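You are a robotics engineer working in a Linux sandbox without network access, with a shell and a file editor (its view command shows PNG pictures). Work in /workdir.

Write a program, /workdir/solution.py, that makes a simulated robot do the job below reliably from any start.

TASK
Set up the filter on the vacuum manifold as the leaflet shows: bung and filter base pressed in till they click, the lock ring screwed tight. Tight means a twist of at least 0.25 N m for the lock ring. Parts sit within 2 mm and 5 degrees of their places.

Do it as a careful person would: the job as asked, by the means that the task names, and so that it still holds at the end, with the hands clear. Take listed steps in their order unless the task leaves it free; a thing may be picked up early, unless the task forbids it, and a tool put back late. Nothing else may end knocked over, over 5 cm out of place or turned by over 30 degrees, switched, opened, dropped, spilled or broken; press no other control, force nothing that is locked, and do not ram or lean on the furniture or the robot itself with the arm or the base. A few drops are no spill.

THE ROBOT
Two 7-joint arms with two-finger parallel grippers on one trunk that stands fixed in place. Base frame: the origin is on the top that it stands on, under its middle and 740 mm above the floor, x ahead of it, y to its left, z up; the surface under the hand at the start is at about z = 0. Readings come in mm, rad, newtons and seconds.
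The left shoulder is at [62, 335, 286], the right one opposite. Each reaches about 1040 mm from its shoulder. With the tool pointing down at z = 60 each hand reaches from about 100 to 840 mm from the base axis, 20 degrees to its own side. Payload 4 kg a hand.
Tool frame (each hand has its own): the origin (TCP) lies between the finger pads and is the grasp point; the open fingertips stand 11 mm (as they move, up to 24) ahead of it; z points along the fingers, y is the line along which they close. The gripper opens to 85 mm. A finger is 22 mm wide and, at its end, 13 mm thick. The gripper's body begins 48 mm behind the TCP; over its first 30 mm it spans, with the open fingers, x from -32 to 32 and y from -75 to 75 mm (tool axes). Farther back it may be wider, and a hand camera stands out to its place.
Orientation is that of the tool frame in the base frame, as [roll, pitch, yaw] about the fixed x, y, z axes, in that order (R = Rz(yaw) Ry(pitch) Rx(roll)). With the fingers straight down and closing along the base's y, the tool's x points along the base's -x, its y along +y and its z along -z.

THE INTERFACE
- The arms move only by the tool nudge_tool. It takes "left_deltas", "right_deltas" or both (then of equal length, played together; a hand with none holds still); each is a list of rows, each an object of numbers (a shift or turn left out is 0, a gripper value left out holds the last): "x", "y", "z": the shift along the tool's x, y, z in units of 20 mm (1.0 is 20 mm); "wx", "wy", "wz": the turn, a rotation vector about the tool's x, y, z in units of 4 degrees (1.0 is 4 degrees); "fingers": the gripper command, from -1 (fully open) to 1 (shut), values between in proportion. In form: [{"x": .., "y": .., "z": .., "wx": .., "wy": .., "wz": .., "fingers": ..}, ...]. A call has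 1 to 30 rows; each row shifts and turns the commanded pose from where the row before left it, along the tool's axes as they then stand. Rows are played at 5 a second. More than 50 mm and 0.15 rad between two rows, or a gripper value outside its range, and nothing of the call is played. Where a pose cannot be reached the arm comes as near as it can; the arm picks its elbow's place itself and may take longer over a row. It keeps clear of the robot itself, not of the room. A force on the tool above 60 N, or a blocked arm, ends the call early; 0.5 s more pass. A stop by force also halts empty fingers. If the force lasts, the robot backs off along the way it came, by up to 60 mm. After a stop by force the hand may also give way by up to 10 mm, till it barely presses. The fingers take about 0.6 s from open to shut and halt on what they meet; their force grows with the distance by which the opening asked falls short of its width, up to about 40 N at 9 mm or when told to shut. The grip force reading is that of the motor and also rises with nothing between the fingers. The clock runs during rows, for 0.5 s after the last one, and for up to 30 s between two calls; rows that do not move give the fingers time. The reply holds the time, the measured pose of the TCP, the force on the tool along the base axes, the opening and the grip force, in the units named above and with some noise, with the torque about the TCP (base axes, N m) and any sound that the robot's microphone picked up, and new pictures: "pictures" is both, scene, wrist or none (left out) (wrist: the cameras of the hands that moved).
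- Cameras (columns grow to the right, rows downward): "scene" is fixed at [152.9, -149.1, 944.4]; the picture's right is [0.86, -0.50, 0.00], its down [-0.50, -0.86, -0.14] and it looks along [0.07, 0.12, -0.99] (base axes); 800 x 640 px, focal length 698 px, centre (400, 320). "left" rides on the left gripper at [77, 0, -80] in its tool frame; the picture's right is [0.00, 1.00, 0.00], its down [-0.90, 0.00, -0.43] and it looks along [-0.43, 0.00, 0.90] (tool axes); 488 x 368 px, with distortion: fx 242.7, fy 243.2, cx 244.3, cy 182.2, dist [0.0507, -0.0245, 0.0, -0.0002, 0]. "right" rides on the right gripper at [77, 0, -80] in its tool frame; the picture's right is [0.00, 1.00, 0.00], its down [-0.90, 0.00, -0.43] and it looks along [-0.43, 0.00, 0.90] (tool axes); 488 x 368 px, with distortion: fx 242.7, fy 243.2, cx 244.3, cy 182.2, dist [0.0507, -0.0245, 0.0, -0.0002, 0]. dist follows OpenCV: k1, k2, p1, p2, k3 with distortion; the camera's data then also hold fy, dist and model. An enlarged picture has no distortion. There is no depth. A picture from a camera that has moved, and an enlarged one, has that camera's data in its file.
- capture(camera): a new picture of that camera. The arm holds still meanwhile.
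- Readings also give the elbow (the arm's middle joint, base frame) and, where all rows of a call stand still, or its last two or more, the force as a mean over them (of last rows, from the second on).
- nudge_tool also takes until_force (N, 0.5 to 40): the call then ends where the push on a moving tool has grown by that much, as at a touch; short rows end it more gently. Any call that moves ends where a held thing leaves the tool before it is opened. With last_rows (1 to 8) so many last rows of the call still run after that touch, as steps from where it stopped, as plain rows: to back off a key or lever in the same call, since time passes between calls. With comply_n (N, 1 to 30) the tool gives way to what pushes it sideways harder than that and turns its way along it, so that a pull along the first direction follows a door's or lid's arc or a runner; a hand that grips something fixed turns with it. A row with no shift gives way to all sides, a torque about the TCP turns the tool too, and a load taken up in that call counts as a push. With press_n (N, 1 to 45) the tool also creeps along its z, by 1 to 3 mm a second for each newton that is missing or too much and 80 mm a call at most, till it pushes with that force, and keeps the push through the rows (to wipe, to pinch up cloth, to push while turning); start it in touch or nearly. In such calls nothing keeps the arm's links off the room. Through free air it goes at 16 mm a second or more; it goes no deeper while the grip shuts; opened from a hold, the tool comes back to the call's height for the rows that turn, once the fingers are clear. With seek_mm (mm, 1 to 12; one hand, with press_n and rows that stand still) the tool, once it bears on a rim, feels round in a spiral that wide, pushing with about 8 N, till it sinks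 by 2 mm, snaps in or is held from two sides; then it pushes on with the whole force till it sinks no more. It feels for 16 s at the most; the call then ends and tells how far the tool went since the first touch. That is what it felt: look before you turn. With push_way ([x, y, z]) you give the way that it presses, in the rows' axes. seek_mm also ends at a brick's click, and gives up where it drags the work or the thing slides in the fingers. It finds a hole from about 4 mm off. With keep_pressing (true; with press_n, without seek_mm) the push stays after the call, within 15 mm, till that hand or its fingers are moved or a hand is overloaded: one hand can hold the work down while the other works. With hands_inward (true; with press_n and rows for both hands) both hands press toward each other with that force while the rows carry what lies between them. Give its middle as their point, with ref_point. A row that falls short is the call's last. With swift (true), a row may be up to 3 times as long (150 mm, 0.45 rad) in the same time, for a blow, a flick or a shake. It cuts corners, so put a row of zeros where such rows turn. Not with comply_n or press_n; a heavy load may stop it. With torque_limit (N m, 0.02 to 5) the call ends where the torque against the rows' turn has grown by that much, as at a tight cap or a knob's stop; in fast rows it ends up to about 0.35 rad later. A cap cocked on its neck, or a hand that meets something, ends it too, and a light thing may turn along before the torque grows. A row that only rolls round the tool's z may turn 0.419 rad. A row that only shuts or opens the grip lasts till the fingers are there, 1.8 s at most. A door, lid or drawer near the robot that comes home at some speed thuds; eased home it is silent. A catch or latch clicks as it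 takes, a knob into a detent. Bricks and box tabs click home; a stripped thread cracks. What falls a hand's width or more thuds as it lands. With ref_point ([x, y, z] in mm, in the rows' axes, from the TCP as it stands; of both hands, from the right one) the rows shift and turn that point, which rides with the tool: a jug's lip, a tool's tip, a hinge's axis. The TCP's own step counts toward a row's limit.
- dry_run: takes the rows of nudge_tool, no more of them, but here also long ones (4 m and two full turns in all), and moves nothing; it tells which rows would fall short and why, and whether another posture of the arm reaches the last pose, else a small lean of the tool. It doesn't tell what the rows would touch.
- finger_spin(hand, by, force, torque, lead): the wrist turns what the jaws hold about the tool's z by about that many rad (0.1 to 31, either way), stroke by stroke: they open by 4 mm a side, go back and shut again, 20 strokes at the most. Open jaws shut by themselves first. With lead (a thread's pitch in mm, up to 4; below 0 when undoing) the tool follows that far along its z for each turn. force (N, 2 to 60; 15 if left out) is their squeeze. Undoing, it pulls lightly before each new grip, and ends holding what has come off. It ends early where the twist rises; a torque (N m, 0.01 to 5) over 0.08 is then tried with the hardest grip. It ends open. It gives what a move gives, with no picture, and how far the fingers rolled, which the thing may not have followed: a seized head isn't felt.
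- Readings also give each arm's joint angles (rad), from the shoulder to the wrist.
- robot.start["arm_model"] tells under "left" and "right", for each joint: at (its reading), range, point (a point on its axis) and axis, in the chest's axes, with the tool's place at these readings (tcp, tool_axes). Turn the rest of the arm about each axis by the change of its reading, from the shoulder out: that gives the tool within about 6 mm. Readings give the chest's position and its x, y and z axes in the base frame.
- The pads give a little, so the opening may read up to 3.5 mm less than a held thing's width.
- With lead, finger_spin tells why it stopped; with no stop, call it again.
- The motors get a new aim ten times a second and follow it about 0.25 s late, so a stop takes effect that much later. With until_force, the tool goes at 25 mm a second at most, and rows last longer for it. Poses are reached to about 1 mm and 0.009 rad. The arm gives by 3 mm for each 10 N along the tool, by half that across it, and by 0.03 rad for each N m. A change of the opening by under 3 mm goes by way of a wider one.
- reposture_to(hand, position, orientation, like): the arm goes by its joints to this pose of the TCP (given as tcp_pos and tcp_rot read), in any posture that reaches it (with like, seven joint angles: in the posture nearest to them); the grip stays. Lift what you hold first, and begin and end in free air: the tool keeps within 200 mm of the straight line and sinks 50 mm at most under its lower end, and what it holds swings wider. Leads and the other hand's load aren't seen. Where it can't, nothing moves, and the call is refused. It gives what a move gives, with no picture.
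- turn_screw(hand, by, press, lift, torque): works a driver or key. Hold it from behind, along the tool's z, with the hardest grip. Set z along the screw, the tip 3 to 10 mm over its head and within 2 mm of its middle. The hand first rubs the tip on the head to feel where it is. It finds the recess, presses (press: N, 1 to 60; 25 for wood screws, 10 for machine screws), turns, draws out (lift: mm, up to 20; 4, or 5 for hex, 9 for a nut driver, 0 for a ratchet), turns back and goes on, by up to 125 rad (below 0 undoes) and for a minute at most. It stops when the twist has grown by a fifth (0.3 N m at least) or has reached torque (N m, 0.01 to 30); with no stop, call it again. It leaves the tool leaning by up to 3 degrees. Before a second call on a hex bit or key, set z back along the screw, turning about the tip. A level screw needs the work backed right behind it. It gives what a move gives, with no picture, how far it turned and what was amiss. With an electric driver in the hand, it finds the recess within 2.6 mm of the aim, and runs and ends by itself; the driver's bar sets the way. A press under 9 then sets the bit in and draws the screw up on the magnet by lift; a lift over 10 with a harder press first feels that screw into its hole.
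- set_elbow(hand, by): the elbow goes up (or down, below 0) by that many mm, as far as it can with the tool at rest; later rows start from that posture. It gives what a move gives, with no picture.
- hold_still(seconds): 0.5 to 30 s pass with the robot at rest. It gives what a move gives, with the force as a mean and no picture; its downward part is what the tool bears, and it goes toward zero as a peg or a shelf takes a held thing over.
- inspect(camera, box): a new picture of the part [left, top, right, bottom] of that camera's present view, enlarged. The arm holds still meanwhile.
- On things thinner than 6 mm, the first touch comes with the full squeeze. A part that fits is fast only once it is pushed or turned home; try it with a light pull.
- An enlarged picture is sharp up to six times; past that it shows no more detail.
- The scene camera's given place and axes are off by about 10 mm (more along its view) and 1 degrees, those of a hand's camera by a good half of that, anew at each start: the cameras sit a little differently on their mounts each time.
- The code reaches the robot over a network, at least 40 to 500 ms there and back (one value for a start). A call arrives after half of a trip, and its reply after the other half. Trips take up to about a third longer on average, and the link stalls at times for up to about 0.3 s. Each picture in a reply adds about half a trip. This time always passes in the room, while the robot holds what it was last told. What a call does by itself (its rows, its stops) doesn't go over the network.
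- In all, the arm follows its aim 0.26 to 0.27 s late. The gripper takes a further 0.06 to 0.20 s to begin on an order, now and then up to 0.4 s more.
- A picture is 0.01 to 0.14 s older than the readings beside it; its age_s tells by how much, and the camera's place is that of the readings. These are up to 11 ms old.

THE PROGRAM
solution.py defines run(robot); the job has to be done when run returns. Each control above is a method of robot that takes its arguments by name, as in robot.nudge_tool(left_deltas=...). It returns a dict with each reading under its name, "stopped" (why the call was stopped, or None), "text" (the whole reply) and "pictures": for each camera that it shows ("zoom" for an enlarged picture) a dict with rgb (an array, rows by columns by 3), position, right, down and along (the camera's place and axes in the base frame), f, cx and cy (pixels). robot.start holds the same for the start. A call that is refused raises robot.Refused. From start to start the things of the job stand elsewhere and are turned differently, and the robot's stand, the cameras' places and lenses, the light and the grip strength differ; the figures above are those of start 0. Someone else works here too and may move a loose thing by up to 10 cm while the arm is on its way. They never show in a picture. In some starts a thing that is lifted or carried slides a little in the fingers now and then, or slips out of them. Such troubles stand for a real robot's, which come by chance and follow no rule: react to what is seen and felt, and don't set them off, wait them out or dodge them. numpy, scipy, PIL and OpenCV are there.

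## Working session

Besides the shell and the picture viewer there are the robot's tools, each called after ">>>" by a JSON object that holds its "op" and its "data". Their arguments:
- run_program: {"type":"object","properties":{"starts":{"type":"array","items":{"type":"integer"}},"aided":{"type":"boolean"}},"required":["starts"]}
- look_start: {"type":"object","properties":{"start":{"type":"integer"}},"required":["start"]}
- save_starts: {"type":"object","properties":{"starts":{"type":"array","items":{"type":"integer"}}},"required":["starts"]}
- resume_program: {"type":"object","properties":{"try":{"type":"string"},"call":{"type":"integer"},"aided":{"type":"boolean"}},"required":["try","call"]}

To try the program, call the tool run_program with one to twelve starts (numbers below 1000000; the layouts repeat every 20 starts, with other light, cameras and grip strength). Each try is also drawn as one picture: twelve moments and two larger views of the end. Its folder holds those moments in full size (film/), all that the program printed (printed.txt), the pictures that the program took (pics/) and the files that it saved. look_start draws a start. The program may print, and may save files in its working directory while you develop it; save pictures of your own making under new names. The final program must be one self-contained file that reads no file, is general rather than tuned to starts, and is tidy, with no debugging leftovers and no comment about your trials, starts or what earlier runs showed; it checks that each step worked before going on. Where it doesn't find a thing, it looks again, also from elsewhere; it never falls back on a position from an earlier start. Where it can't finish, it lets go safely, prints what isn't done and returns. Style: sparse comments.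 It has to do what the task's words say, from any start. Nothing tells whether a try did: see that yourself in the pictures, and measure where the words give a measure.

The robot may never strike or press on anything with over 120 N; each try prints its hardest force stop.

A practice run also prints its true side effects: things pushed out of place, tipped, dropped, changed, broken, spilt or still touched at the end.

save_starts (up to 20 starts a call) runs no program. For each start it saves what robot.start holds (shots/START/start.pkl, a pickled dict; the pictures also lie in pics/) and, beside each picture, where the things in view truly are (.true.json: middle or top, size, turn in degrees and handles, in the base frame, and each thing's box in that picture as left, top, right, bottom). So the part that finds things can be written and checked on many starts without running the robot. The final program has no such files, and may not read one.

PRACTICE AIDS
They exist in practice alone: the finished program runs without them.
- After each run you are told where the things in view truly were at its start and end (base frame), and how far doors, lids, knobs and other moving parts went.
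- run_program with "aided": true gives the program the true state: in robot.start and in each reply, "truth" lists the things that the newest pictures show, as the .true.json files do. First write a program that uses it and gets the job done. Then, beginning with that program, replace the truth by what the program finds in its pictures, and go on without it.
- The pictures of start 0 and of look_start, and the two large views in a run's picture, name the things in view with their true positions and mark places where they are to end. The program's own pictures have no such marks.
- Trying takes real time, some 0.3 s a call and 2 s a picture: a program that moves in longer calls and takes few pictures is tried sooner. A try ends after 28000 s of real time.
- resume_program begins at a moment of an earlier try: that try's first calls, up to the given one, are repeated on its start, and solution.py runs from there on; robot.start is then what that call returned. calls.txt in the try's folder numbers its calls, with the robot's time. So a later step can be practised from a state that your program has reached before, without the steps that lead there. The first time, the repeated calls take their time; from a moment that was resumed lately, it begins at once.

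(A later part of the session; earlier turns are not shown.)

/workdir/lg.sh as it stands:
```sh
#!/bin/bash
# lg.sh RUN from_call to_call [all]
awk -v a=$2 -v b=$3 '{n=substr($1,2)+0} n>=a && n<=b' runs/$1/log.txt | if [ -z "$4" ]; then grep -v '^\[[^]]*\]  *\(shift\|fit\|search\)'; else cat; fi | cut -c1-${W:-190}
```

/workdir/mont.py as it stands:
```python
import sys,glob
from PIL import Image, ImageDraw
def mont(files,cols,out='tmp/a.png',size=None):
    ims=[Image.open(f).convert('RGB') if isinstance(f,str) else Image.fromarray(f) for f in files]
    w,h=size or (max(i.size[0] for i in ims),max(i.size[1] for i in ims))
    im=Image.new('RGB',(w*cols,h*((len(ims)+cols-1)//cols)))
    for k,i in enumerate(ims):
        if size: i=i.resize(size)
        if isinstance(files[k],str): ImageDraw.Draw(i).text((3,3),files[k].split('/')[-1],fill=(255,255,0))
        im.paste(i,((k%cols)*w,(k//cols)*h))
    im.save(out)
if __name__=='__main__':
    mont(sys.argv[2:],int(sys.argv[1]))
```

>>> {"op": "run_program", "data": {"starts": [120,123,125,127,129,131,133,135,137,138], "aided": true}}

```text
start 120: the program ran to its end; ended at 1036 s after 332 calls; force stops 0; side effects: none; picture: runs/049_start120/film.png
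truly, at the start (base frame, mm): sintered filter disc middle [395.0, -166.0, 42.0], turned -74.0 degrees; filter funnel middle [373.0, 174.0, 43.0], turned -150.0 degrees; rubber bung middle [423.0, -4.0, 15.0], turned -34.0 degrees; filter base middle [297.0, -256.0, 36.0], turned -77.0 degrees; lock ring middle [220.0, 44.0, 11.0], turned 55.0 degrees; clear case cover middle [422.0, 365.0, 52.0], turned -90.0 degrees; filter parts stand middle [428.0, -156.0, 19.0], turned -74.0 degrees; filter leaflet middle [624.0, -30.0, 133.0], turned -90.0 degrees; test vial middle [295.0, 320.0, 31.0], turned -90.0 degrees; test vial middle [295.0, 390.0, 31.0], turned -90.0 degrees; black vial cap middle [235.0, 320.0, 7.0], turned -90.0 degrees; black vial cap middle [235.0, 390.0, 7.0], turned -90.0 degrees; test vial middle [295.0, 460.0, 31.0], turned -90.0 degrees
truly, at the end (base frame, mm): sintered filter disc middle [350.0, -30.0, 126.0], turned -47.0 degrees; filter funnel middle [350.0, -30.0, 169.0], turned -162.0 degrees; rubber bung middle [350.0, -30.0, 63.0], turned 121.0 degrees; filter base middle [350.0, -30.0, 90.0], turned -166.0 degrees; lock ring middle [350.0, -30.0, 135.0], turned 30.0 degrees; clear case cover middle [422.0, 365.0, 52.0], turned -90.0 degrees; test vial middle [295.0, 460.0, 31.0], turned -90.0 degrees; test kit case middle [350.0, 640.0, 16.0], turned -90.0 degrees; kit leaflet middle [634.0, 640.0, 133.0], turned -90.0 degrees; test vial middle [295.0, 390.0, 31.0], turned -90.0 degrees; black vial cap middle [235.0, 460.0, 7.0], turned -90.0 degrees
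Trouble: the bung slipped out of the fingers.
Trouble: the base slipped out of the fingers.
Trouble: the funnel slipped out of the fingers.
Trouble: the ring slipped out of the fingers.
The filter is set up.
sounds ['snap', 'snap', 'pop', 'thud'] calls 332 pics 65 cpu 471 time 1036.2

start 123: the program ran to its end; ended at 938 s after 311 calls; force stops 0; side effects: mf funnel was dropped, not set down; picture: runs/049_start123/film.png
truly, at the start (base frame, mm): sintered filter disc middle [314.0, -91.0, 42.0], turned -85.0 degrees; filter funnel middle [329.0, 183.0, 43.0], turned -1.0 degrees; rubber bung middle [278.0, 80.0, 15.0], turned 133.0 degrees; filter base middle [276.0, -209.0, 36.0], turned -103.0 degrees; lock ring middle [176.0, 92.0, 11.0], turned 127.0 degrees; filter parts stand middle [349.0, -88.0, 19.0], turned -85.0 degrees; filter leaflet middle [583.0, 88.0, 133.0], turned -92.0 degrees; clear case cover middle [422.0, 465.0, 52.0], turned -90.0 degrees; test vial middle [295.0, 420.0, 31.0], turned -90.0 degrees
truly, at the end (base frame, mm): sintered filter disc middle [349.0, 70.0, 126.0], turned -71.0 degrees; filter funnel middle [350.0, 70.0, 169.0], turned -34.0 degrees; rubber bung middle [349.0, 70.0, 63.0], turned 59.0 degrees; filter base middle [349.0, 70.0, 90.0], turned -69.0 degrees; lock ring middle [349.0, 70.0, 135.0], turned 99.0 degrees; clear case cover middle [422.0, 465.0, 52.0], turned -90.0 degrees; test vial middle [295.0, 560.0, 31.0], turned -90.0 degrees; test vial middle [295.0, 490.0, 31.0], turned -90.0 degrees; test vial middle [295.0, 420.0, 31.0], turned -90.0 degrees; black vial cap middle [235.0, 560.0, 7.0], turned -90.0 degrees; black vial cap middle [235.0, 490.0, 7.0], turned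 -90.0 degrees; kit leaflet middle [634.0, 740.0, 133.0], turned -90.0 degrees; test kit case middle [350.0, 740.0, 16.0], turned -90.0 degrees
Trouble: the base slipped out of the fingers.
Trouble: the funnel doesn't sit right.
Trouble: the funnel doesn't sit right.
The filter is set up.
sounds ['snap', 'thud', 'snap', 'pop', 'thud', 'thud'] calls 311 pics 62 cpu 422 time 937.6

start 125: the program ran to its end; ended at 764 s after 279 calls; force stops 0; side effects: none; picture: runs/049_start125/film.png
truly, at the start (base frame, mm): sintered filter disc middle [171.0, -26.0, 42.0], turned -106.0 degrees; filter funnel middle [152.0, 163.0, 43.0], turned 57.0 degrees; rubber bung middle [425.0, 283.0, 15.0], turned 164.0 degrees; filter base middle [302.0, -65.0, 36.0], turned -156.0 degrees; lock ring middle [286.0, 227.0, 11.0], turned 170.0 degrees; filter leaflet middle [462.0, -98.0, 133.0], turned -140.0 degrees; filter parts stand middle [204.0, -36.0, 19.0], turned -106.0 degrees; test vial middle [506.0, 371.0, 31.0], turned -135.0 degrees; test vial middle [555.0, 421.0, 31.0], turned -135.0 degrees; black vial cap middle [463.0, 414.0, 7.0], turned -135.0 degrees; black vial cap middle [513.0, 463.0, 7.0], turned -135.0 degrees; test vial middle [605.0, 470.0, 31.0], turned -135.0 degrees; black vial cap middle [562.0, 513.0, 7.0], turned -135.0 degrees; clear case cover middle [627.0, 313.0, 52.0], turned -135.0 degrees
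truly, at the end (base frame, mm): sintered filter disc middle [297.0, 85.0, 126.0], turned -49.0 degrees; filter funnel middle [297.0, 85.0, 169.0], turned 42.0 degrees; rubber bung middle [297.0, 85.0, 63.0], turned -179.0 degrees; filter base middle [297.0, 85.0, 90.0], turned -166.0 degrees; lock ring middle [297.0, 85.0, 135.0], turned 170.0 degrees; filter leaflet middle [462.0, -98.0, 133.0], turned -140.0 degrees; black vial cap middle [513.0, 463.0, 7.0], turned -135.0 degrees; black vial cap middle [463.0, 414.0, 7.0], turned -135.0 degrees; test vial middle [555.0, 421.0, 31.0], turned -135.0 degrees; test vial middle [506.0, 371.0, 31.0], turned -135.0 degrees; black vial cap middle [562.0, 513.0, 7.0], turned -135.0 degrees; test vial middle [605.0, 470.0, 31.0], turned -135.0 degrees
Trouble: the bung slipped out of the fingers.
Trouble: the right arm met something.
Trouble: the disc slipped out of the fingers.
The filter is set up.
sounds ['snap', 'snap', 'pop'] calls 279 pics 52 cpu 288 time 764.2

start 127: the program ran to its end; ended at 1036 s after 329 calls; force stops 0; side effects: none; picture: runs/049_start127/film.png
truly, at the start (base frame, mm): sintered filter disc middle [297.0, -131.0, 42.0], turned -96.0 degrees; filter funnel middle [257.0, 187.0, 43.0], turned -166.0 degrees; rubber bung middle [212.0, 5.0, 15.0], turned 126.0 degrees; filter base middle [287.0, 65.0, 36.0], turned 90.0 degrees; lock ring middle [463.0, -56.0, 11.0], turned 102.0 degrees; filter parts stand middle [331.0, -135.0, 19.0], turned -96.0 degrees; filter leaflet middle [620.0, 22.0, 133.0], turned -92.0 degrees; clear case cover middle [422.0, 465.0, 52.0], turned -90.0 degrees; test vial middle [295.0, 420.0, 31.0], turned -90.0 degrees; black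 vial cap middle [235.0, 420.0, 7.0], turned -90.0 degrees; test vial middle [295.0, 490.0, 31.0], turned -90.0 degrees
truly, at the end (base frame, mm): sintered filter disc middle [350.0, 69.0, 126.0], turned -66.0 degrees; filter funnel middle [350.0, 69.0, 169.0], turned -125.0 degrees; rubber bung middle [350.0, 70.0, 63.0], turned 45.0 degrees; filter base middle [350.0, 70.0, 90.0], turned 76.0 degrees; lock ring middle [350.0, 70.0, 135.0], turned 91.0 degrees; clear case cover middle [422.0, 465.0, 52.0], turned -90.0 degrees; test vial middle [295.0, 560.0, 31.0], turned -90.0 degrees; test vial middle [295.0, 490.0, 31.0], turned -90.0 degrees; test vial middle [295.0, 420.0, 31.0], turned -90.0 degrees; black vial cap middle [235.0, 560.0, 7.0], turned -90.0 degrees; black vial cap middle [235.0, 490.0, 7.0], turned -90.0 degrees; test kit case middle [350.0, 740.0, 16.0], turned -90.0 degrees; kit leaflet middle [634.0, 740.0, 133.0], turned -90.0 degrees; black vial cap middle [235.0, 420.0, 7.0], turned -90.0 degrees
Trouble: the bung slipped out of the fingers.
Trouble: the funnel doesn't sit right.
Trouble: the ring slipped out of the fingers.
Trouble: the ring slipped out of the fingers.
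The filter is set up.
sounds ['snap', 'snap', 'pop', 'thud', 'thud'] calls 329 pics 62 cpu 492 time 1035.7

start 129: the program ran to its end; ended at 780 s after 255 calls; force stops 0; side effects: none; picture: runs/049_start129/film.png
truly, at the start (base frame, mm): sintered filter disc middle [250.0, -189.0, 42.0], turned -91.0 degrees; filter funnel middle [336.0, 193.0, 43.0], turned -136.0 degrees; rubber bung middle [251.0, 93.0, 15.0], turned -174.0 degrees; filter base middle [405.0, -132.0, 36.0], turned -23.0 degrees; lock ring middle [200.0, -28.0, 11.0], turned 100.0 degrees; clear case cover middle [422.0, 365.0, 52.0], turned -90.0 degrees; filter leaflet middle [563.0, -110.0, 133.0], turned -91.0 degrees; test vial middle [295.0, 320.0, 31.0], turned -90.0 degrees; filter parts stand middle [285.0, -190.0, 19.0], turned -91.0 degrees; test vial middle [295.0, 390.0, 31.0], turned -90.0 degrees; black vial cap middle [235.0, 320.0, 7.0], turned -90.0 degrees; black vial cap middle [235.0, 390.0, 7.0], turned -90.0 degrees; test vial middle [295.0, 460.0, 31.0], turned -90.0 degrees
truly, at the end (base frame, mm): sintered filter disc middle [350.0, -30.0, 126.0], turned -62.0 degrees; filter funnel middle [351.0, -31.0, 169.0], turned -151.0 degrees; rubber bung middle [350.0, -30.0, 63.0], turned 111.0 degrees; filter base middle [350.0, -30.0, 90.0], turned -5.0 degrees; lock ring middle [350.0, -30.0, 135.0], turned 79.0 degrees; clear case cover middle [422.0, 365.0, 52.0], turned -90.0 degrees; test vial middle [295.0, 460.0, 31.0], turned -90.0 degrees; kit leaflet middle [634.0, 640.0, 133.0], turned -90.0 degrees; test kit case middle [350.0, 640.0, 16.0], turned -90.0 degrees; test vial middle [295.0, 390.0, 31.0], turned -90.0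 degrees; black vial cap middle [235.0, 460.0, 7.0], turned -90.0 degrees
Trouble: the base slipped out of the fingers.
Trouble: the right arm met something.
Trouble: the ring slipped out of the fingers.
The filter is set up.
sounds ['snap', 'thud', 'snap', 'pop', 'thud'] calls 255 pics 49 cpu 262 time 780.0

start 131: the program ran to its end; ended at 1133 s after 341 calls; force stops 0; side effects: none; picture: runs/049_start131/film.png
truly, at the start (base frame, mm): sintered filter disc middle [351.0, -192.0, 42.0], turned -108.0 degrees; filter funnel middle [465.0, -71.0, 43.0], turned -48.0 degrees; rubber bung middle [208.0, 187.0, 15.0], turned -18.0 degrees; filter base middle [390.0, 145.0, 36.0], turned -19.0 degrees; lock ring middle [158.0, -81.0, 11.0], turned -4.0 degrees; filter parts stand middle [384.0, -203.0, 19.0], turned -108.0 degrees; filter leaflet middle [625.0, -31.0, 133.0], turned -91.0 degrees; clear case cover middle [422.0, 365.0, 52.0], turned -90.0 degrees; test vial middle [295.0, 320.0, 31.0], turned -90.0 degrees; test vial middle [295.0, 390.0, 31.0], turned -90.0 degrees; black vial cap middle [235.0, 320.0, 7.0], turned -90.0 degrees
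truly, at the end (base frame, mm): sintered filter disc middle [350.0, -30.0, 126.0], turned -61.0 degrees; filter funnel middle [350.0, -30.0, 169.0], turned -34.0 degrees; rubber bung middle [350.0, -30.0, 63.0], turned -105.0 degrees; filter base middle [350.0, -30.0, 90.0], turned -33.0 degrees; lock ring middle [350.0, -30.0, 135.0], turned 26.0 degrees; clear case cover middle [422.0, 365.0, 52.0], turned -90.0 degrees; test vial middle [295.0, 460.0, 31.0], turned -90.0 degrees; test kit case middle [350.0, 640.0, 16.0], turned -90.0 degrees; kit leaflet middle [634.0, 640.0, 133.0], turned -90.0 degrees; test vial middle [295.0, 390.0, 31.0], turned -90.0 degrees; black vial cap middle [235.0, 460.0, 7.0], turned -90.0 degrees
Trouble: the bung isn't where it seemed to be.
Trouble: the bung slipped out of the fingers.
Trouble: the right arm met something.
Trouble: the disc doesn't sit right.
The filter is set up.
sounds ['thud', 'snap', 'snap', 'pop', 'thud'] calls 341 pics 69 cpu 486 time 1132.9

start 133: the program ran to its end; ended at 801 s after 247 calls; force stops 0; side effects: none; picture: runs/049_start133/film.png
truly, at the start (base frame, mm): sintered filter disc middle [346.0, -136.0, 42.0], turned -74.0 degrees; filter funnel middle [403.0, 205.0, 43.0], turned 77.0 degrees; rubber bung middle [181.0, 162.0, 15.0], turned 138.0 degrees; filter base middle [117.0, -35.0, 36.0], turned 61.0 degrees; lock ring middle [210.0, -22.0, 11.0], turned -127.0 degrees; filter parts stand middle [379.0, -127.0, 19.0], turned -74.0 degrees; clear case cover middle [422.0, 465.0, 52.0], turned -90.0 degrees; filter leaflet middle [604.0, 95.0, 133.0], turned -86.0 degrees; test vial middle [295.0, 420.0, 31.0], turned -90.0 degrees; test vial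 middle [295.0, 490.0, 31.0], turned -90.0 degrees; black vial cap middle [235.0, 420.0, 7.0], turned -90.0 degrees; test vial middle [295.0, 560.0, 31.0], turned -90.0 degrees; black vial cap middle [235.0, 490.0, 7.0], turned -90.0 degrees
truly, at the end (base frame, mm): sintered filter disc middle [350.0, 70.0, 126.0], turned -52.0 degrees; filter funnel middle [350.0, 70.0, 169.0], turned 62.0 degrees; rubber bung middle [350.0, 70.0, 63.0], turned 102.0 degrees; filter base middle [350.0, 70.0, 90.0], turned 91.0 degrees; lock ring middle [350.0, 70.0, 135.0], turned -100.0 degrees; clear case cover middle [422.0, 465.0, 52.0], turned -90.0 degrees; test vial middle [295.0, 560.0, 31.0], turned -90.0 degrees; test vial middle [295.0, 490.0, 31.0], turned -90.0 degrees; test vial middle [295.0, 420.0, 31.0], turned -90.0 degrees; black vial cap middle [235.0, 560.0, 7.0], turned -90.0 degrees; black vial cap middle [235.0, 490.0, 7.0], turned -90.0 degrees; kit leaflet middle [634.0, 740.0, 133.0], turned -90.0 degrees; test kit case middle [350.0, 740.0, 16.0], turned -90.0 degrees
Trouble: the bung slipped out of the fingers.
Trouble: the disc slipped out of the fingers.
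The filter is set up.
sounds ['snap', 'snap', 'pop', 'thud'] calls 247 pics 47 cpu 237 time 800.4

start 135: the program ran to its end; ended at 835 s after 280 calls; force stops 0; side effects: none; picture: runs/049_start135/film.png
truly, at the start (base frame, mm): sintered filter disc middle [362.0, -216.0, 42.0], turned -111.0 degrees; filter funnel middle [279.0, 195.0, 43.0], turned 55.0 degrees; rubber bung middle [369.0, 144.0, 15.0], turned 54.0 degrees; filter base middle [266.0, -106.0, 36.0], turned -163.0 degrees; lock ring middle [222.0, 34.0, 11.0], turned 150.0 degrees; clear case cover middle [422.0, 365.0, 52.0], turned -90.0 degrees; test vial middle [295.0, 320.0, 31.0], turned -90.0 degrees; test vial middle [295.0, 390.0, 31.0], turned -90.0 degrees; filter leaflet middle [608.0, 17.0, 133.0], turned -89.0 degrees; black vial cap middle [235.0, 320.0, 7.0], turned -90.0 degrees; filter parts stand middle [395.0, -228.0, 19.0], turned -111.0 degrees; black vial cap middle [235.0, 390.0, 7.0], turned -90.0 degrees; test vial middle [295.0, 460.0, 31.0], turned -90.0 degrees; black vial cap middle [235.0, 460.0, 7.0], turned -90.0 degrees
truly, at the end (base frame, mm): sintered filter disc middle [350.0, -30.0, 126.0], turned -157.0 degrees; filter funnel middle [351.0, -30.0, 169.0], turned -40.0 degrees; rubber bung middle [350.0, -30.0, 63.0], turned 9.0 degrees; filter base middle [350.0, -30.0, 90.0], turned -148.0 degrees; lock ring middle [350.0, -30.0, 135.0], turned 151.0 degrees; clear case cover middle [422.0, 365.0, 52.0], turned -90.0 degrees; test vial middle [295.0, 460.0, 31.0], turned -90.0 degrees; test kit case middle [350.0, 640.0, 16.0], turned -90.0 degrees; kit leaflet middle [634.0, 640.0, 133.0], turned -90.0 degrees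; test vial middle [295.0, 390.0, 31.0], turned -90.0 degrees; black vial cap middle [235.0, 460.0, 7.0], turned -90.0 degrees
Trouble: the disc doesn't sit right.
Trouble: the funnel slipped out of the fingers.
The filter is set up.
sounds ['snap', 'snap', 'pop', 'thud', 'thud'] calls 280 pics 55 cpu 410 time 835.0

start 137: the program ran to its end; ended at 804 s after 277 calls; force stops 0; side effects: none; picture: runs/049_start137/film.png
truly, at the start (base frame, mm): sintered filter disc middle [379.0, -123.0, 42.0], turned -83.0 degrees; filter funnel middle [412.0, 217.0, 43.0], turned 32.0 degrees; rubber bung middle [270.0, 211.0, 15.0], turned -73.0 degrees; filter base middle [223.0, -77.0, 36.0], turned -38.0 degrees; lock ring middle [129.0, 81.0, 11.0], turned 10.0 degrees; clear case cover middle [422.0, 465.0, 52.0], turned -90.0 degrees; filter parts stand middle [414.0, -119.0, 19.0], turned -83.0 degrees; test vial middle [295.0, 420.0, 31.0], turned -90.0 degrees; test vial middle [295.0, 490.0, 31.0], turned -90.0 degrees; filter leaflet middle [624.0, 70.0, 133.0], turned -90.0 degrees; black vial cap middle [235.0, 420.0, 7.0], turned -90.0 degrees; test vial middle [295.0, 560.0, 31.0], turned -90.0 degrees; black vial cap middle [235.0, 490.0, 7.0], turned -90.0 degrees
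truly, at the end (base frame, mm): sintered filter disc middle [350.0, 70.0, 126.0], turned -98.0 degrees; filter funnel middle [350.0, 71.0, 169.0], turned 18.0 degrees; rubber bung middle [350.0, 70.0, 63.0], turned 155.0 degrees; filter base middle [350.0, 70.0, 90.0], turned 74.0 degrees; lock ring middle [350.0, 70.0, 135.0], turned -22.0 degrees; clear case cover middle [422.0, 465.0, 52.0], turned -90.0 degrees; test vial middle [295.0, 560.0, 31.0], turned -90.0 degrees; test vial middle [295.0, 490.0, 31.0], turned -90.0 degrees; test vial middle [295.0, 420.0, 31.0], turned -90.0 degrees; black vial cap middle [235.0, 490.0, 7.0], turned -90.0 degrees; kit leaflet middle [634.0, 740.0, 133.0], turned -90.0 degrees; test kit case middle [350.0, 740.0, 16.0], turned -90.0 degrees
Trouble: the bung slipped out of the fingers.
Trouble: the base slipped out of the fingers.
Trouble: the funnel slipped out of the fingers.
The filter is set up.
sounds ['snap', 'thud', 'snap', 'pop', 'thud'] calls 277 pics 51 cpu 307 time 804.1

start 138: the program ran to its end; ended at 1051 s after 297 calls; force stops 0; side effects: none; picture: runs/049_start138/film.png
truly, at the start (base frame, mm): sintered filter disc middle [392.0, -142.0, 42.0], turned -64.0 degrees; filter funnel middle [323.0, 218.0, 43.0], turned -116.0 degrees; rubber bung middle [192.0, 190.0, 15.0], turned -56.0 degrees; filter base middle [209.0, 4.0, 36.0], turned -103.0 degrees; lock ring middle [236.0, -156.0, 11.0], turned -36.0 degrees; filter parts stand middle [423.0, -127.0, 19.0], turned -64.0 degrees; filter leaflet middle [615.0, 5.0, 133.0], turned -88.0 degrees; clear case cover middle [422.0, 465.0, 52.0], turned -90.0 degrees; test vial middle [295.0, 420.0, 31.0], turned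 -90.0 degrees; black vial cap middle [235.0, 420.0, 7.0], turned -90.0 degrees; test vial middle [295.0, 490.0, 31.0], turned -90.0 degrees
truly, at the end (base frame, mm): sintered filter disc middle [350.0, 70.0, 126.0], turned -80.0 degrees; filter funnel middle [351.0, 70.0, 169.0], turned -153.0 degrees; rubber bung middle [350.0, 70.0, 63.0], turned -58.0 degrees; filter base middle [350.0, 70.0, 90.0], turned -73.0 degrees; lock ring middle [350.0, 70.0, 135.0], turned 1.0 degrees; clear case cover middle [422.0, 465.0, 52.0], turned -90.0 degrees; test vial middle [295.0, 560.0, 31.0], turned -90.0 degrees; test vial middle [295.0, 490.0, 31.0], turned -90.0 degrees; test vial middle [295.0, 420.0, 31.0], turned -90.0 degrees; black vial cap middle [235.0, 560.0, 7.0], turned -90.0 degrees; black vial cap middle [235.0, 490.0, 7.0], turned -90.0 degrees; test kit case middle [350.0, 740.0, 16.0], turned -90.0 degrees; kit leaflet middle [634.0, 740.0, 133.0], turned -90.0 degrees; black vial cap middle [235.0, 420.0, 7.0], turned -90.0 degrees
Trouble: the funnel doesn't sit right.
Trouble: the ring isn't where it seemed to be.
Trouble: there is no free way for the hand.
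Trouble: the ring slipped out of the fingers.
Trouble: there is no free way for the hand.
The filter is set up.
sounds ['snap', 'snap', 'pop', 'thud'] calls 297 pics 61 cpu 372 time 1050.4
```

```bash
cd /workdir; cp -r src tmp/src_049; grep -c leant runs/049_*/log.txt | tr '\n' ' '; for r in 120 123 125 127 129 131 137 138; do echo == $r; grep "DROPP\|SHOVE\|FAILED in [^p]\|FAILED in put\|left the tool\|sits base\|sits bung" runs/049_start$r/log.txt | cut -c1-140; done; grep -h "sits base\|sits bung" runs/049_start13[35]/log.txt
```

```text
runs/049_start120/log.txt:0 runs/049_start123/log.txt:0 runs/049_start125/log.txt:0 runs/049_start127/log.txt:0 runs/049_start129/log.txt:0 runs/049_start131/log.txt:0 runs/049_start133/log.txt:0 runs/049_start135/log.txt:0 runs/049_start137/log.txt:0 runs/049_start138/log.txt:0 == 120
[32 110s cpu69] NOT DROPPING {np.str_('funnel'), np.str_('base'), np.str_('disc')}
[45 159s cpu79] DROPPED bung row 11 hand [360.6 -25.8 153.3] from axis [10.68  4.4 ]
[45 159s cpu79] FAILED in put_on the bung slipped out of the fingers
[78 332s cpu215] FORCED SHOVE [ 439.89 -298.53   15.85] 77.00000004507471
[82 369s cpu233] SHOVED to [ 373.21 -260.03   15.85]
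[153 578s cpu334]    ! ['stopped in row 4 (left hand): the held thing left the tool; the commanded pose is now the measured one']
[154 579s cpu334] FAILED in take the base slipped out of the fingers
[159 623s cpu366]   sits bung True [-0.03  0.03  0.14] tilt 0.2 3.1s
[237 798s cpu411]    ! ['stopped in row 1 (left hand): the held thing left the tool; the commanded pose is now the measured one']
[238 799s cpu411] FAILED in put_on the funnel slipped out of the fingers
[291 929s cpu449] DROPPED ring row 7 hand [262.4  17.5 285.9] from axis [-87.52  47.7 ]
[291 929s cpu449] FAILED in put_on the ring slipped out of the fingers
== 123
[32 112s cpu72] NOT DROPPING {np.str_('disc'), np.str_('ring'), np.str_('bung')}
[82 248s cpu105] DROPPED base row 9 hand [335.1  12.2 195.7] from axis [-14.97 -57.56]
[82 248s cpu105] FAILED in put_on the base slipped out of the fingers
[86 270s cpu117]   sits bung True [ 0.04  0.17 -0.  ] tilt 0.1 2.7s
[90 299s cpu130] FORCED SHOVE [318.71 -42.19  36.  ] 4.676310850554341e-06
[90 299s cpu134] FAILED in shove there is no free way for the hand
[176 504s cpu199] DROPPED funnel row 5 hand [339.6 126.7 260.8] from axis [-10.47  56.94]
[182 517s cpu205] FAILED in put_on the funnel doesn't sit right
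[199 586s cpu237]    ! ['heard: thud', 'stopped in row 10 (right hand): the held thing left the tool; the commanded pose is now the measured
[206 603s cpu245] FAILED in put_on the funnel doesn't sit right
== 125
[34 108s cpu65] NOT DROPPING {np.str_('base'), np.str_('ring'), np.str_('funnel')}
[47 157s cpu75] DROPPED bung row 4 hand [338.1 150.7 132.1] from axis [41.13 65.78]
[47 157s cpu75] FAILED in put_on the bung slipped out of the fingers
[52 181s cpu85] FORCED SHOVE [370.14 197.35  15.  ] 2.2588727439225506e-06
[55 208s cpu102] FAILED in shove the right arm met something
[173 511s cpu219] DROPPED disc row 1 hand [169.4 -25.3 197.5] from axis [-127.57 -110.22]
[173 511s cpu219] FAILED in put_on the disc slipped out of the fingers
[177 528s cpu227]   sits base True [ 0.05 -0.03  1.39] tilt 0.1 2.6s
== 127
[32 110s cpu69] NOT DROPPING {np.str_('base'), np.str_('bung'), np.str_('disc')}
[44 163s cpu80]    ! ['stopped in row 5 (right hand): the held thing left the tool; the commanded pose is now the measured one']
[45 164s cpu80] FAILED in take the bung slipped out of the fingers
[172 453s cpu157] DROPPED funnel row 7 hand [334.1  88.6 259.7] from axis [-15.9   18.61]
[180 476s cpu163] FAILED in put_on the funnel doesn't sit right
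[190 552s cpu217] FORCED SHOVE [132.53 197.55  21.53] 92.60000444714998
[196 618s cpu247] SHOVED to [ 58.16 177.62  21.53]
[268 873s cpu454]    ! ['stopped in row 4 (left hand): the held thing left the tool; the commanded pose is now the measured one']
[269 875s cpu454] FAILED in take the ring slipped out of the fingers
[287 930s cpu472] DROPPED ring row 6 hand [446.  -32.9 282.8] from axis [  96.   -102.89]
[287 930s cpu472] FAILED in put_on the ring slipped out of the fingers
== 129
[32 118s cpu71] NOT DROPPING {np.str_('bung'), np.str_('disc'), np.str_('funnel')}
[85 265s cpu103] DROPPED base row 3 hand [377.9 -80.5 195.2] from axis [ 27.94 -50.38]
[85 265s cpu103] FAILED in put_on the base slipped out of the fingers
[89 285s cpu114]   sits bung True [-0.09  0.18 -0.27] tilt 0.1 2.8s
[93 315s cpu126] FORCED SHOVE [ 404.5  -129.28   36.  ] 2.091309789151873e-06
[96 337s cpu138] FAILED in shove the right arm met something
[100 378s cpu170]   sits bung True [ 0.15 -0.09  0.33] tilt 0.1 2.6s
[213 664s cpu242] DROPPED ring row 6 hand [230.9 -27.9 284.4] from axis [-119.06    2.22]
[213 664s cpu242] FAILED in put_on the ring slipped out of the fingers
== 131
[32 110s cpu64] NOT DROPPING {np.str_('ring'), np.str_('base'), np.str_('funnel')}
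[38 155s cpu84] FAILED in take the bung isn't where it seemed to be
[95 397s cpu226] DROPPED bung row 10 hand [351.4 -29.1 152.9] from axis [1.42 0.94]
[95 397s cpu226] FAILED in put_on the bung slipped out of the fingers
[102 435s cpu246] FORCED SHOVE [283.26  11.49  15.  ] 179.99999133514385
[106 466s cpu262] FAILED in shove the right arm met something
[229 854s cpu420] DROPPED disc row 5 hand [350.  -84.1 198.3] from axis [  0.02 -54.06]
[235 868s cpu426] FAILED in put_on the disc doesn't sit right
[239 884s cpu432]   sits base True [-0.16  0.11  0.43] tilt 0.6 2.5s
== 137
[32 108s cpu68] NOT DROPPING {np.str_('ring'), np.str_('disc'), np.str_('base')}
[45 158s cpu79] DROPPED bung row 5 hand [336.3  93.  152.8] from axis [-13.71  23.11]
[45 158s cpu79] FAILED in put_on the bung slipped out of the fingers
[50 193s cpu95] FORCED SHOVE [271.8  245.91  15.  ] 1.9090959104164224e-06
[55 246s cpu130] SHOVED to [251.87 171.53  15.  ]
[107 376s cpu168]    ! ['heard: thud', 'stopped in row 12 (left hand): the held thing left the tool; the commanded pose is now the measured 
[108 378s cpu168] FAILED in put_on the base slipped out of the fingers
[112 418s cpu203]   sits bung True [-0.06 -0.04 -0.29] tilt 0.2 3.1s
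[199 616s cpu257] DROPPED funnel row 5 hand [391.7 168.7 262.6] from axis [41.69 98.81]
[199 616s cpu257] FAILED in put_on the funnel slipped out of the fingers
== 138
[32 121s cpu67] NOT DROPPING {np.str_('bung'), np.str_('disc'), np.str_('base')}
[145 443s cpu138] DROPPED funnel row 5 hand [339.7 129.4 258.5] from axis [-10.29  59.45]
[151 459s cpu145] FAILED in put_on the funnel doesn't sit right
[159 512s cpu171] FORCED SHOVE [330.7  180.18  42.5 ] 9.075738350724584e-06
[165 562s cpu192] SHOVED to [397.39 218.68  42.5 ]
[205 685s cpu237] FAILED in take the ring isn't where it seemed to be
[222 778s cpu288] FAILED in put_on there is no free way for the hand
[225 798s cpu297] DROPPED ring row 1 hand [ 206.2 -134.6  110.9] from axis [-143.79 -204.55]
[225 798s cpu297] FAILED in put_down the ring slipped out of the fingers
[241 880s cpu343] FAILED in put_on there is no free way for the hand
[144 518s cpu178]   sits base True [0.05 0.12 0.88] tilt 0.1 2.8s
[127 334s cpu124]   sits base True [ 0.12  0.06 -0.16] tilt 0.1 2.4s
```

```bash
cd /workdir && for a in "125 50 58" "129 92 98" "131 101 108"; do set -- $a; echo == $1; W=330 ./lg.sh 049_start$1 $2 $3 | grep -v "noticed"; grep -A3 "^$(($2+4))\b\|^ *$(($2+4))[ :.]" runs/049_start$1/calls.txt | cut -c1-250 | head -4; done; echo == 138; W=230 ./lg.sh 049_start138 196 260 all | grep -v "search [a-z]* 0.[0-4]\|fit [a-z]* 0.[0-3]\|freely [a-z]* 0.[0-3]\|fit stand\|shift"
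```

```text
== 125
[51 174s cpu85]   plan right [ 350. -240.  410.] h30 t0 way [410] from q [ 0.92  0.79 -0.3   0.88  0.21  1.49  0.16] 0.6s
[52 181s cpu85] FORCED SHOVE [370.14 197.35  15.  ] 2.2588727439225506e-06
[52 181s cpu85] shove bung
[52 181s cpu102]   plan right [344. 223. 141.] h45 t0 way [141] from q [ 0.28 -0.02 -0.02  1.55  0.    1.61  0.23] 6.4s
[54 207s cpu102]    ! ["stopped in row 20 (right hand): the force on the tool changed by as much as was asked; the commanded pose now lies on the row's line, as far along as "]
[55 208s cpu102] FAILED in shove the right arm met something
[55 208s cpu102] === step; stack [] []
[55 208s cpu103]   plan right [ 350. -240.  410.] h0 t0 way [410] from q [ 1.01  0.98 -0.19  1.11  0.18  1.06 -0.42] 0.5s
[57 214s cpu106] take bung
[57 214s cpu109]   plan right [344. 243.  78.] h15 t0 way [78] from q [ 0.39 -0.02  0.09  1.55  0.    1.62 -0.3 ] 3.7s
[57 214s cpu111]   plan right [344. 243. 250.] h15 t0 way [250] from q [ 0.39 -0.02  0.09  1.55  0.    1.62 -0.3 ] 1.9s
54 207.0 s nudge_tool
55 208.4 s nudge_tool
56 213.9 s nudge_tool
57 213.9 s inspect
== 129
[92 304s cpu126]   plan right [ 400. -540.  410.] h60 t0 way [410] from q [-0.16  0.45 -0.98  1.7   0.39  1.22  1.71] 0.8s
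[93 315s cpu126] FORCED SHOVE [ 404.5  -129.28   36.  ] 2.091309789151873e-06
[93 315s cpu126] shove base
[93 315s cpu138]   plan right [ 399. -177.  139.] h135 t30 way [139] from q [-0.98  0.24 -0.56  1.29  0.12  1.63  1.49] 3.2s
[95 335s cpu138]    ! ["stopped in row 16 (right hand): the force on the tool changed by as much as was asked; the commanded pose now lies on the row's line, as far along as "]
[96 337s cpu138] FAILED in shove the right arm met something
[96 337s cpu138] === step; stack ['bung'] ['snap', 'thud']
[96 337s cpu139]   plan right [ 400. -540.  410.] h30 t0 way [410] from q [-0.41  0.89 -0.81  1.82  0.19  0.92  1.96] 0.6s
[98 342s cpu169]   plan right [372.   9. 123.] h60 t0 way [123] from q [-0.86  0.24 -0.42  1.28  0.1   1.64  0.98] 1.9s
96 336.8 s nudge_tool
97 342.1 s nudge_tool
98 342.3 s inspect
99 377.9 s nudge_tool
== 131
[101 421s cpu246]   plan right [ 400. -540.  410.] h30 t0 way [410] from q [ 0.26  0.51 -1.09  1.67  0.47  1.25  1.69] 0.9s
[102 435s cpu246] FORCED SHOVE [283.26  11.49  15.  ] 179.99999133514385
[102 435s cpu246] shove bung
[102 435s cpu262]   plan right [283. -25. 141.] h0 t0 way [141] from q [-0.88  0.23 -0.43  1.29  0.09  1.63  0.99] 8.5s
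[105 465s cpu262]    ! ["stopped in row 6 (right hand): the force on the tool changed by as much as was asked; the commanded pose now lies on the row's line, as far along as t"]
[106 466s cpu262] FAILED in shove the right arm met something
[106 466s cpu262] === step; stack [] ['thud']
[106 466s cpu263]   plan right [ 400. -540.  410.] h0 t0 way [410, 410, 410] from q [ 0.61  0.7  -0.48  2.06  0.63  0.54 -1.55] 0.6s
105 464.6 s nudge_tool
106 466.2 s nudge_tool
107 473.8 s nudge_tool
108 475.4 s nudge_tool
== 138
[196 650s cpu218]   fingers left 59 -> 59.1 0.1 at [350.7  70.4 210.1] F [0.08 0.13 0.67] 0.0s
[197 652s cpu220]   plan left [393.  58. 256.] h-15 t0 way [256] from q [ 0.54  0.26 -0.23  1.74  0.06  1.15 -0.79] 1.0s
[199 655s cpu220]    fit funnel 0.75 [350.16  70.36 167.99] moved [ 0.17  0.42 -0.51] tilt 0.3 ([350.0, 70.0, 169.0], 0)
[199 655s cpu220]   sits funnel True [-0.02  0.35 -0.51] tilt 0.3 1.7s
[199 655s cpu220] === step; stack ['bung', 'base', 'disc', 'funnel'] ['snap', 'snap', 'pop', 'thud']
[199 655s cpu221]   plan left [400. 540. 410.] h0 t0 way [410] from q [ 0.49  0.35 -0.26  1.61  0.1   1.19 -0.52] 0.9s
[201 662s cpu222]    fit ring 0.76 [ 238.03 -155.13   10.5 ] moved [ 0.01 -0.   -0.  ] tilt 0.0 ([236.0, -156.0, 11.0], 0)
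[201 662s cpu224]    search ring 0.76 [ 238.02 -155.12   10.5 ] tilt 0 1.5s ([236.0, -156.0, 11.0], 0)
[201 662s cpu224]   noticed ['stand', 'ring']
[201 662s cpu224] take ring
[201 662s cpu228]   plan left [ 238. -155.   69.] h-30 t0 way [410, 200, 69] from q [-0.37  0.2   0.25  1.3  -0.05  1.64  0.62] 4.1s
[201 662s cpu230]   plan left [ 238. -155.  250.] h-30 t0 way [250] from q [-0.37  0.2   0.25  1.3  -0.05  1.64  0.62] 1.9s
[203 678s cpu230]    fit ring 0.79 [ 235.54 -156.21   10.5 ] moved [-2.49 -1.09 -0.  ] tilt 0.0 ([236.0, -156.0, 11.0], 0)
[203 678s cpu231]    search ring 0.80 [ 235.53 -156.21   10.5 ] tilt 0 1.2s ([236.0, -156.0, 11.0], 0)
[203 678s cpu231]   noticed ['ring']
[203 678s cpu233]   plan left [ 236. -156.   69.] h-30 t-0 way [69] from q [ 0.93  0.6  -0.51  1.29  0.29  1.32 -0.92] 2.0s
[205 685s cpu237] FAILED in take the ring isn't where it seemed to be
[205 685s cpu237] === step; stack ['bung', 'base', 'disc', 'funnel'] ['snap', 'snap', 'pop', 'thud']
[205 685s cpu238]   plan left [400. 540. 410.] h0 t0 way [410, 410, 410] from q [ 0.97  0.81 -0.44  1.56  0.41  0.87 -1.03] 1.1s
[208 700s cpu240]    search ring 0.84 [ 219.08 -216.04   10.5 ] tilt 0 1.2s ([216.0, -217.0, 11.0], 0)
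[208 700s cpu240]   noticed ['stand', 'ring']
[208 700s cpu242]   plan left [393.  58. 256.] h-15 t0 way [256] from q [-0.32  0.21  0.31  1.3  -0.07  1.64  0.62] 2.1s
[210 710s cpu243]    fit funnel 0.74 [350.23  70.64 168.32] moved [ 0.24  0.69 -0.18] tilt 0.4 ([350.0, 70.0, 169.0], 0)
[210 710s cpu243]   sits funnel True [ 0.06  0.47 -0.18] tilt 0.4 2.8s
[210 710s cpu243]   plan left [400. 540. 410.] h0 t0 way [410] from q [ 0.53  0.35 -0.21  1.61  0.08  1.19 -0.5 ] 0.6s
[211 717s cpu243] take ring
[211 717s cpu270]   plan left [ 219. -216.   69.] h-15 t0 way [69] from q [-0.33  0.21  0.3   1.3  -0.06  1.64  0.62] 26.4s
[211 717s cpu272]   plan left [ 306. -239.  250.] h-15 t0 way [250] from q [-0.33  0.21  0.3   1.3  -0.06  1.64  0.62] 2.2s
[213 752s cpu272]    fit ring 0.77 [ 216.7 -217.7   10.5] moved [-2.37 -1.65 -0.  ] tilt 0.0 ([216.0, -217.0, 11.0], 0)
[213 752s cpu274]    search ring 0.77 [ 216.71 -217.7    10.5 ] tilt 0 1.1s ([216.0, -217.0, 11.0], 0)
[213 752s cpu274]   noticed ['stand', 'ring']
[213 752s cpu280]   plan left [ 217. -218.   69.] h-15 t-0 way [69] from q [ 1.05  0.84 -0.33  0.8   0.24  1.54 -1.01] 6.2s
[215 763s cpu280]    fit ring 0.75 [ 216.19 -216.99   10.5 ] moved [-0.52  0.71 -0.  ] tilt 0.0 ([216.0, -217.0, 11.0], 0)
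[215 763s cpu280]    fit freely ring 0.66 [ 215.88 -216.91    9.94] moved [-0.31  0.08 -0.56] tilt 0.4 ([216.0, -217.0, 11.0], 0)
[220 774s cpu280]   fingers left 0 -> 56.9 41.7 at [ 216.5 -217.1   35. ] F [0.01 0.02 0.05] 0.0s
[222 778s cpu280] put_on left
[222 778s cpu288] FAILED in plan there is no free way for the hand
[222 778s cpu288] FAILED in put_on there is no free way for the hand
[222 778s cpu288] === step; stack ['bung', 'base', 'disc', 'funnel'] ['snap', 'snap', 'pop', 'thud']
[222 778s cpu288] put_down left
[223 778s cpu288]    fit ring 0.64 [ 216.44 -216.66   65.04] moved [-0.13  0.09 -0.46] tilt 0.2 ([216.0, -217.0, 65.0], 0)
[223 778s cpu288]    fit ring 0.65 [ 216.42 -216.66   65.  ] moved [-0.15  0.09  1.5 ] tilt 0.2 ([216.0, -217.0, 65.0], 0)
[223 778s cpu288]    fit ring 0.65 [ 216.39 -216.65   64.96] moved [-0.18  0.1   3.46] tilt 0.2 ([216.0, -217.0, 65.0], 0)
[223 778s cpu288]   gauge ring foot [-0.26 -0.   35.  ] -> [-0.46 -0.05 35.5 ] turned 0.1
[223 778s cpu297]   plan left [200. -80. 125.] h-15 t0 way [125] from q [ 1.13  0.84 -0.31  1.33  0.27  1.   -1.22] 3.7s
[225 798s cpu297]   fingers left 69 -> 69.3 0.0 at [ 206.2 -134.6  110.9] F [ 0.   -0.38 -0.34] 0.0s
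[225 798s cpu297] DROPPED ring row 1 hand [ 206.2 -134.6  110.9] from axis [-143.79 -204.55]
[225 798s cpu297] FAILED in put_down the ring slipped out of the fingers
[225 798s cpu297] === step; stack ['bung', 'base', 'disc', 'funnel'] ['snap', 'snap', 'pop', 'thud']
[225 798s cpu297]   plan left [400. 540. 410.] h-30 t0 way [410] from q [ 1.05  0.66 -0.34  1.64  0.27  0.88 -1.23] 0.4s
[227 805s cpu298]    fit ring 0.85 [ 215.88 -212.28   10.5 ] moved [-0.31  4.72 -0.  ] tilt 0.0 ([213.0, -213.0, 11.0], 0)
[227 805s cpu299]    search ring 0.85 [ 215.88 -212.26   10.5 ] tilt 0 1.1s ([213.0, -213.0, 11.0], 0)
[227 805s cpu299]   noticed ['stand', 'ring']
[227 805s cpu301]   plan left [350.  25. 256.] h-90 t0 way [256] from q [-0.31  0.2   0.33  1.31 -0.07  1.64  1.16] 1.7s
[229 814s cpu301]    fit funnel 0.72 [350.37  70.   168.65] moved [0.37 0.05 0.15] tilt 0.2 ([350.0, 70.0, 169.0], 0)
[229 814s cpu302]    fit funnel 0.72 [350.36  69.99 168.65] moved [ 0.37  0.05 -1.85] tilt 0.2 ([350.0, 70.0, 169.0], 0)
[229 814s cpu302]   sits funnel True [0.23 0.09 0.15] tilt 0.2 2.3s
[229 814s cpu302]   plan left [400. 540. 410.] h-30 t0 way [410] from q [ 0.56  0.34 -0.35  1.64  0.12  1.18  0.64] 0.4s
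[230 821s cpu302] take ring
[230 821s cpu323]   plan left [ 216. -212.   69.] h15 t-0 way [69] from q [-0.33  0.21  0.29  1.29 -0.06  1.64  1.14] 21.2s
[230 821s cpu326]   plan left [ 303. -189.  250.] h15 t0 way [250] from q [-0.33  0.21  0.29  1.29 -0.06  1.64  1.14] 2.4s
[232 852s cpu327]    fit ring 0.79 [ 213.56 -213.48   10.5 ] moved [-2.32 -1.2  -0.  ] tilt 0.0 ([213.0, -213.0, 11.0], 0)
[232 852s cpu328]    search ring 0.79 [ 213.56 -213.48   10.5 ] tilt 0 1.0s ([213.0, -213.0, 11.0], 0)
[232 852s cpu328]   noticed ['ring']
[232 852s cpu336]   plan left [ 214. -213.   69.] h15 t-0 way [69] from q [ 1.01  0.7  -0.26  1.06  0.17  1.41 -1.5 ] 8.5s
[234 865s cpu337]    fit ring 0.73 [ 213.31 -213.19   10.5 ] moved [-0.24  0.29 -0.  ] tilt 0.0 ([213.0, -213.0, 11.0], 0)
[234 865s cpu337]    fit freely ring 0.66 [ 212.96 -213.29    9.87] moved [-0.35 -0.09 -0.63] tilt 0.6 ([213.0, -213.0, 11.0], 0)
[239 876s cpu337]   fingers left 0 -> 57.5 41.6 at [ 212.8 -212.9   34.8] F [-0.05 -0.09  0.07] 0.0s
[241 880s cpu337] put_on left
[241 880s cpu343] FAILED in plan there is no free way for the hand
[241 880s cpu343] FAILED in put_on there is no free way for the hand
[241 880s cpu343] === step; stack ['bung', 'base', 'disc', 'funnel'] ['snap', 'snap', 'pop', 'thud']
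[241 880s cpu343] put_down left
[242 880s cpu343]    fit ring 0.67 [ 213.3  -212.63   65.06] moved [-0.49 -0.12 -0.54] tilt 0.3 ([213.0, -213.0, 66.0], 0)
[242 880s cpu344]    fit ring 0.67 [ 213.27 -212.64   65.01] moved [-0.52 -0.13  1.41] tilt 0.3 ([213.0, -213.0, 66.0], 0)
[242 880s cpu344]    fit ring 0.67 [ 213.25 -212.64   64.99] moved [-0.54 -0.13  3.39] tilt 0.3 ([213.0, -213.0, 66.0], 0)
[242 880s cpu344]   gauge ring foot [ 0.42  0.   34.8 ] -> [-0.17 -0.01 35.41] turned 0.2
[242 880s cpu353]   plan left [200. -80. 125.] h15 t0 way [125] from q [ 1.17  0.83 -0.23  1.35  0.2   0.99 -1.7 ] 4.0s
[245 907s cpu353]    ! ["stopped in row 11 (left hand): the force on the tool changed by as much as was asked; the commanded pose now lies on the row's line, as far along as t"]
[247 910s cpu353]    ! ["stopped in row 3 (left hand): the force on the tool changed by as much as was asked; the commanded pose now lies on the row's line, as far along as th"]
[249 914s cpu353]    ! ["stopped in row 3 (left hand): the force on the tool changed by as much as was asked; the commanded pose now lies on the row's line, as far along as th"]
[251 917s cpu353]    ! ["stopped in row 2 (left hand): the force on the tool changed by as much as was asked; the commanded pose now lies on the row's line, as far along as th"]
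[252 919s cpu353]   sink push 3.0 at [200.2 -80.5  34.9] over 5.5 F [-0.41  0.41  2.6 ] foot-axis [-149.88 -150.52   -0.51] 0.1s
[252 919s cpu353] let_go left
[254 922s cpu353]   fingers left 69 -> 69.1 0.1 at [199.7 -79.4  33.8] F [ 0.06 -0.07  0.89] 0.0s
[255 924s cpu353]   plan left [400. 540. 410.] h-60 t0 way [410, 410, 410] from q [ 1.08  0.61 -0.23  1.87  0.21  0.68 -1.7 ] 0.3s
[258 934s cpu354]    fit ring 0.77 [202.7  -79.76   9.99] moved [ 2.57  0.8  -0.  ] tilt 0.1 ([200.0, -80.0, 11.0], 0)
[258 934s cpu355]    search ring 0.78 [202.59 -79.74  10.5 ] tilt 0 1.0s ([200.0, -80.0, 11.0], 0)
[258 934s cpu355]   noticed ['stand', 'ring']
[258 934s cpu357]   plan left [327.  31. 256.] h-120 t0 way [256] from q [-0.04  0.23  0.7   1.31 -0.15  1.65  1.76] 1.3s
[260 943s cpu357]    fit funnel 0.71 [350.24  69.87 168.59] moved [ 0.25 -0.08  0.09] tilt 0.2 ([350.0, 70.0, 169.0], 0)
[260 943s cpu357]    fit funnel 0.71 [350.24  69.87 168.6 ] moved [ 0.25 -0.07 -1.9 ] tilt 0.2 ([350.0, 70.0, 169.0], 0)
[260 943s cpu357]   sits funnel True [ 0.11 -0.08  0.1 ] tilt 0.2 1.9s
[260 943s cpu358]   plan left [400. 540. 410.] h-60 t0 way [410] from q [ 0.84  0.27 -0.01  1.71  0.    1.16  1.25] 0.3s
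```

```bash
cd /workdir && W=200 ./lg.sh 049_start129 96 104 all | grep "base 0.[4-9]\|plan\|FAILED" | head -20; W=200 ./lg.sh 049_start131 100 112 all | grep "bung 0.[4-9]\|plan\|FAILED" | head; ls runs/049_start129/v009* runs/049_start129/v010* runs/049_start131/v010* runs/049_start125/v005*| grep jpg | tr '\n' ' '; python3 -c "
import cv2,numpy as np,glob
from mont import mont
f=[sorted(glob.glob(p))[0] for p in ('runs/049_start129/v0091*jpg','runs/049_start129/v0098*jpg','runs/049_start131/v0100*jpg','runs/049_start131/v0109*jpg')]
mont([cv2.resize(cv2.imread(x)[...,::-1],(700,540)) for x in f],2)"
```

```text
[96 337s cpu138] FAILED in shove the right arm met something
[96 337s cpu139]   plan right [ 400. -540.  410.] h30 t0 way [410] from q [-0.41  0.89 -0.81  1.82  0.19  0.92  1.96] 0.6s
[98 342s cpu160]    search base 0.65 [ 414.74 -203.48   23.45] tilt 90 14.8s ([411.0, -201.0, 23.0], 90)
[98 342s cpu169]   plan right [372.   9. 123.] h60 t0 way [123] from q [-0.86  0.24 -0.42  1.28  0.1   1.64  0.98] 1.9s
[100 378s cpu171]   plan right [ 400. -540.  410.] h0 t0 way [410] from q [ 0.4   0.67 -0.67  1.72  0.5   0.93 -0.22] 0.7s
[101 385s cpu172]   plan right [ 412. -177.   95.] h96 t-30 way [95] from q [-0.79  0.23 -0.32  1.28  0.07  1.65  0.48] 1.6s
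[101 385s cpu174]   plan right [ 415. -203.  250.] h90 t0 way [250] from q [-0.79  0.23 -0.32  1.28  0.07  1.65  0.48] 2.0s
[103 392s cpu175]    fit base 0.73 [ 410.89 -201.01   23.45] moved [-3.86  2.47  0.  ] tilt 90.0 ([411.0, -201.0, 23.0], 90)
[103 392s cpu179]   plan right [ 408. -175.   95.] h96 t-30 way [95] from q [-0.26  0.32 -0.79  1.78  0.26  1.15  0.96] 0.5s
[101 421s cpu237]    fit bung 0.67 [283.26  11.49  15.  ] moved [-2.54  0.07 -0.  ] tilt 180.0 ([283.0, 11.0, 15.0], 180)
[101 421s cpu239]    search bung 0.66 [283.24  11.49  15.  ] tilt 180 1.4s ([283.0, 11.0, 15.0], 180)
[101 421s cpu246]   plan right [ 400. -540.  410.] h30 t0 way [410] from q [ 0.26  0.51 -1.09  1.67  0.47  1.25  1.69] 0.9s
[102 435s cpu262]   plan right [283. -25. 141.] h0 t0 way [141] from q [-0.88  0.23 -0.43  1.29  0.09  1.63  0.99] 8.5s
[106 466s cpu262] FAILED in shove the right arm met something
[106 466s cpu263]   plan right [ 400. -540.  410.] h0 t0 way [410, 410, 410] from q [ 0.61  0.7  -0.48  2.06  0.63  0.54 -1.55] 0.6s
[109 475s cpu265]    search bung 0.65 [286.06  14.73  15.  ] tilt 180 1.3s ([283.0, 15.0, 15.0], 180)
[109 475s cpu269]   plan right [279.  15.  78.] h-180 t-30 way [407, 'J', 78] from q [-0.62  0.22 -0.1   1.29  0.02  1.64  0.53] 3.5s
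[109 475s cpu271]   plan right [286.  15. 250.] h150 t0 way [250] from q [-0.62  0.22 -0.1   1.29  0.02  1.64  0.53] 1.7s
[111 489s cpu271]    fit bung 0.66 [283.38  15.37  15.  ] moved [-2.68  0.64 -0.  ] tilt 180.0 ([283.0, 15.0, 15.0], 180)
runs/049_start125/v0051_notice.jpg runs/049_start125/v0057_notice.jpg runs/049_start125/v0059_notice.jpg runs/049_start129/v0092_notice.jpg runs/049_start129/v0098_notice.jpg runs/049_start129/v0100_bung.jpg runs/049_start129/v0103_notice.jpg runs/049_start129/v0105_base.jpg runs/049_start131/v0101_notice.jpg runs/049_start131/v0109_notice.jpg Traceback (most recent call last):
  File "<string>", line 4, in <module>
    f=[sorted(glob.glob(p))[0] for p in ('runs/049_start129/v0091*jpg','runs/049_start129/v0098*jpg','runs/049_start131/v0100*jpg','runs/049_start131/v0109*jpg')]
       ~~~~~~~~~~~~~~~~~~~~^^^
IndexError: list index out of range
```

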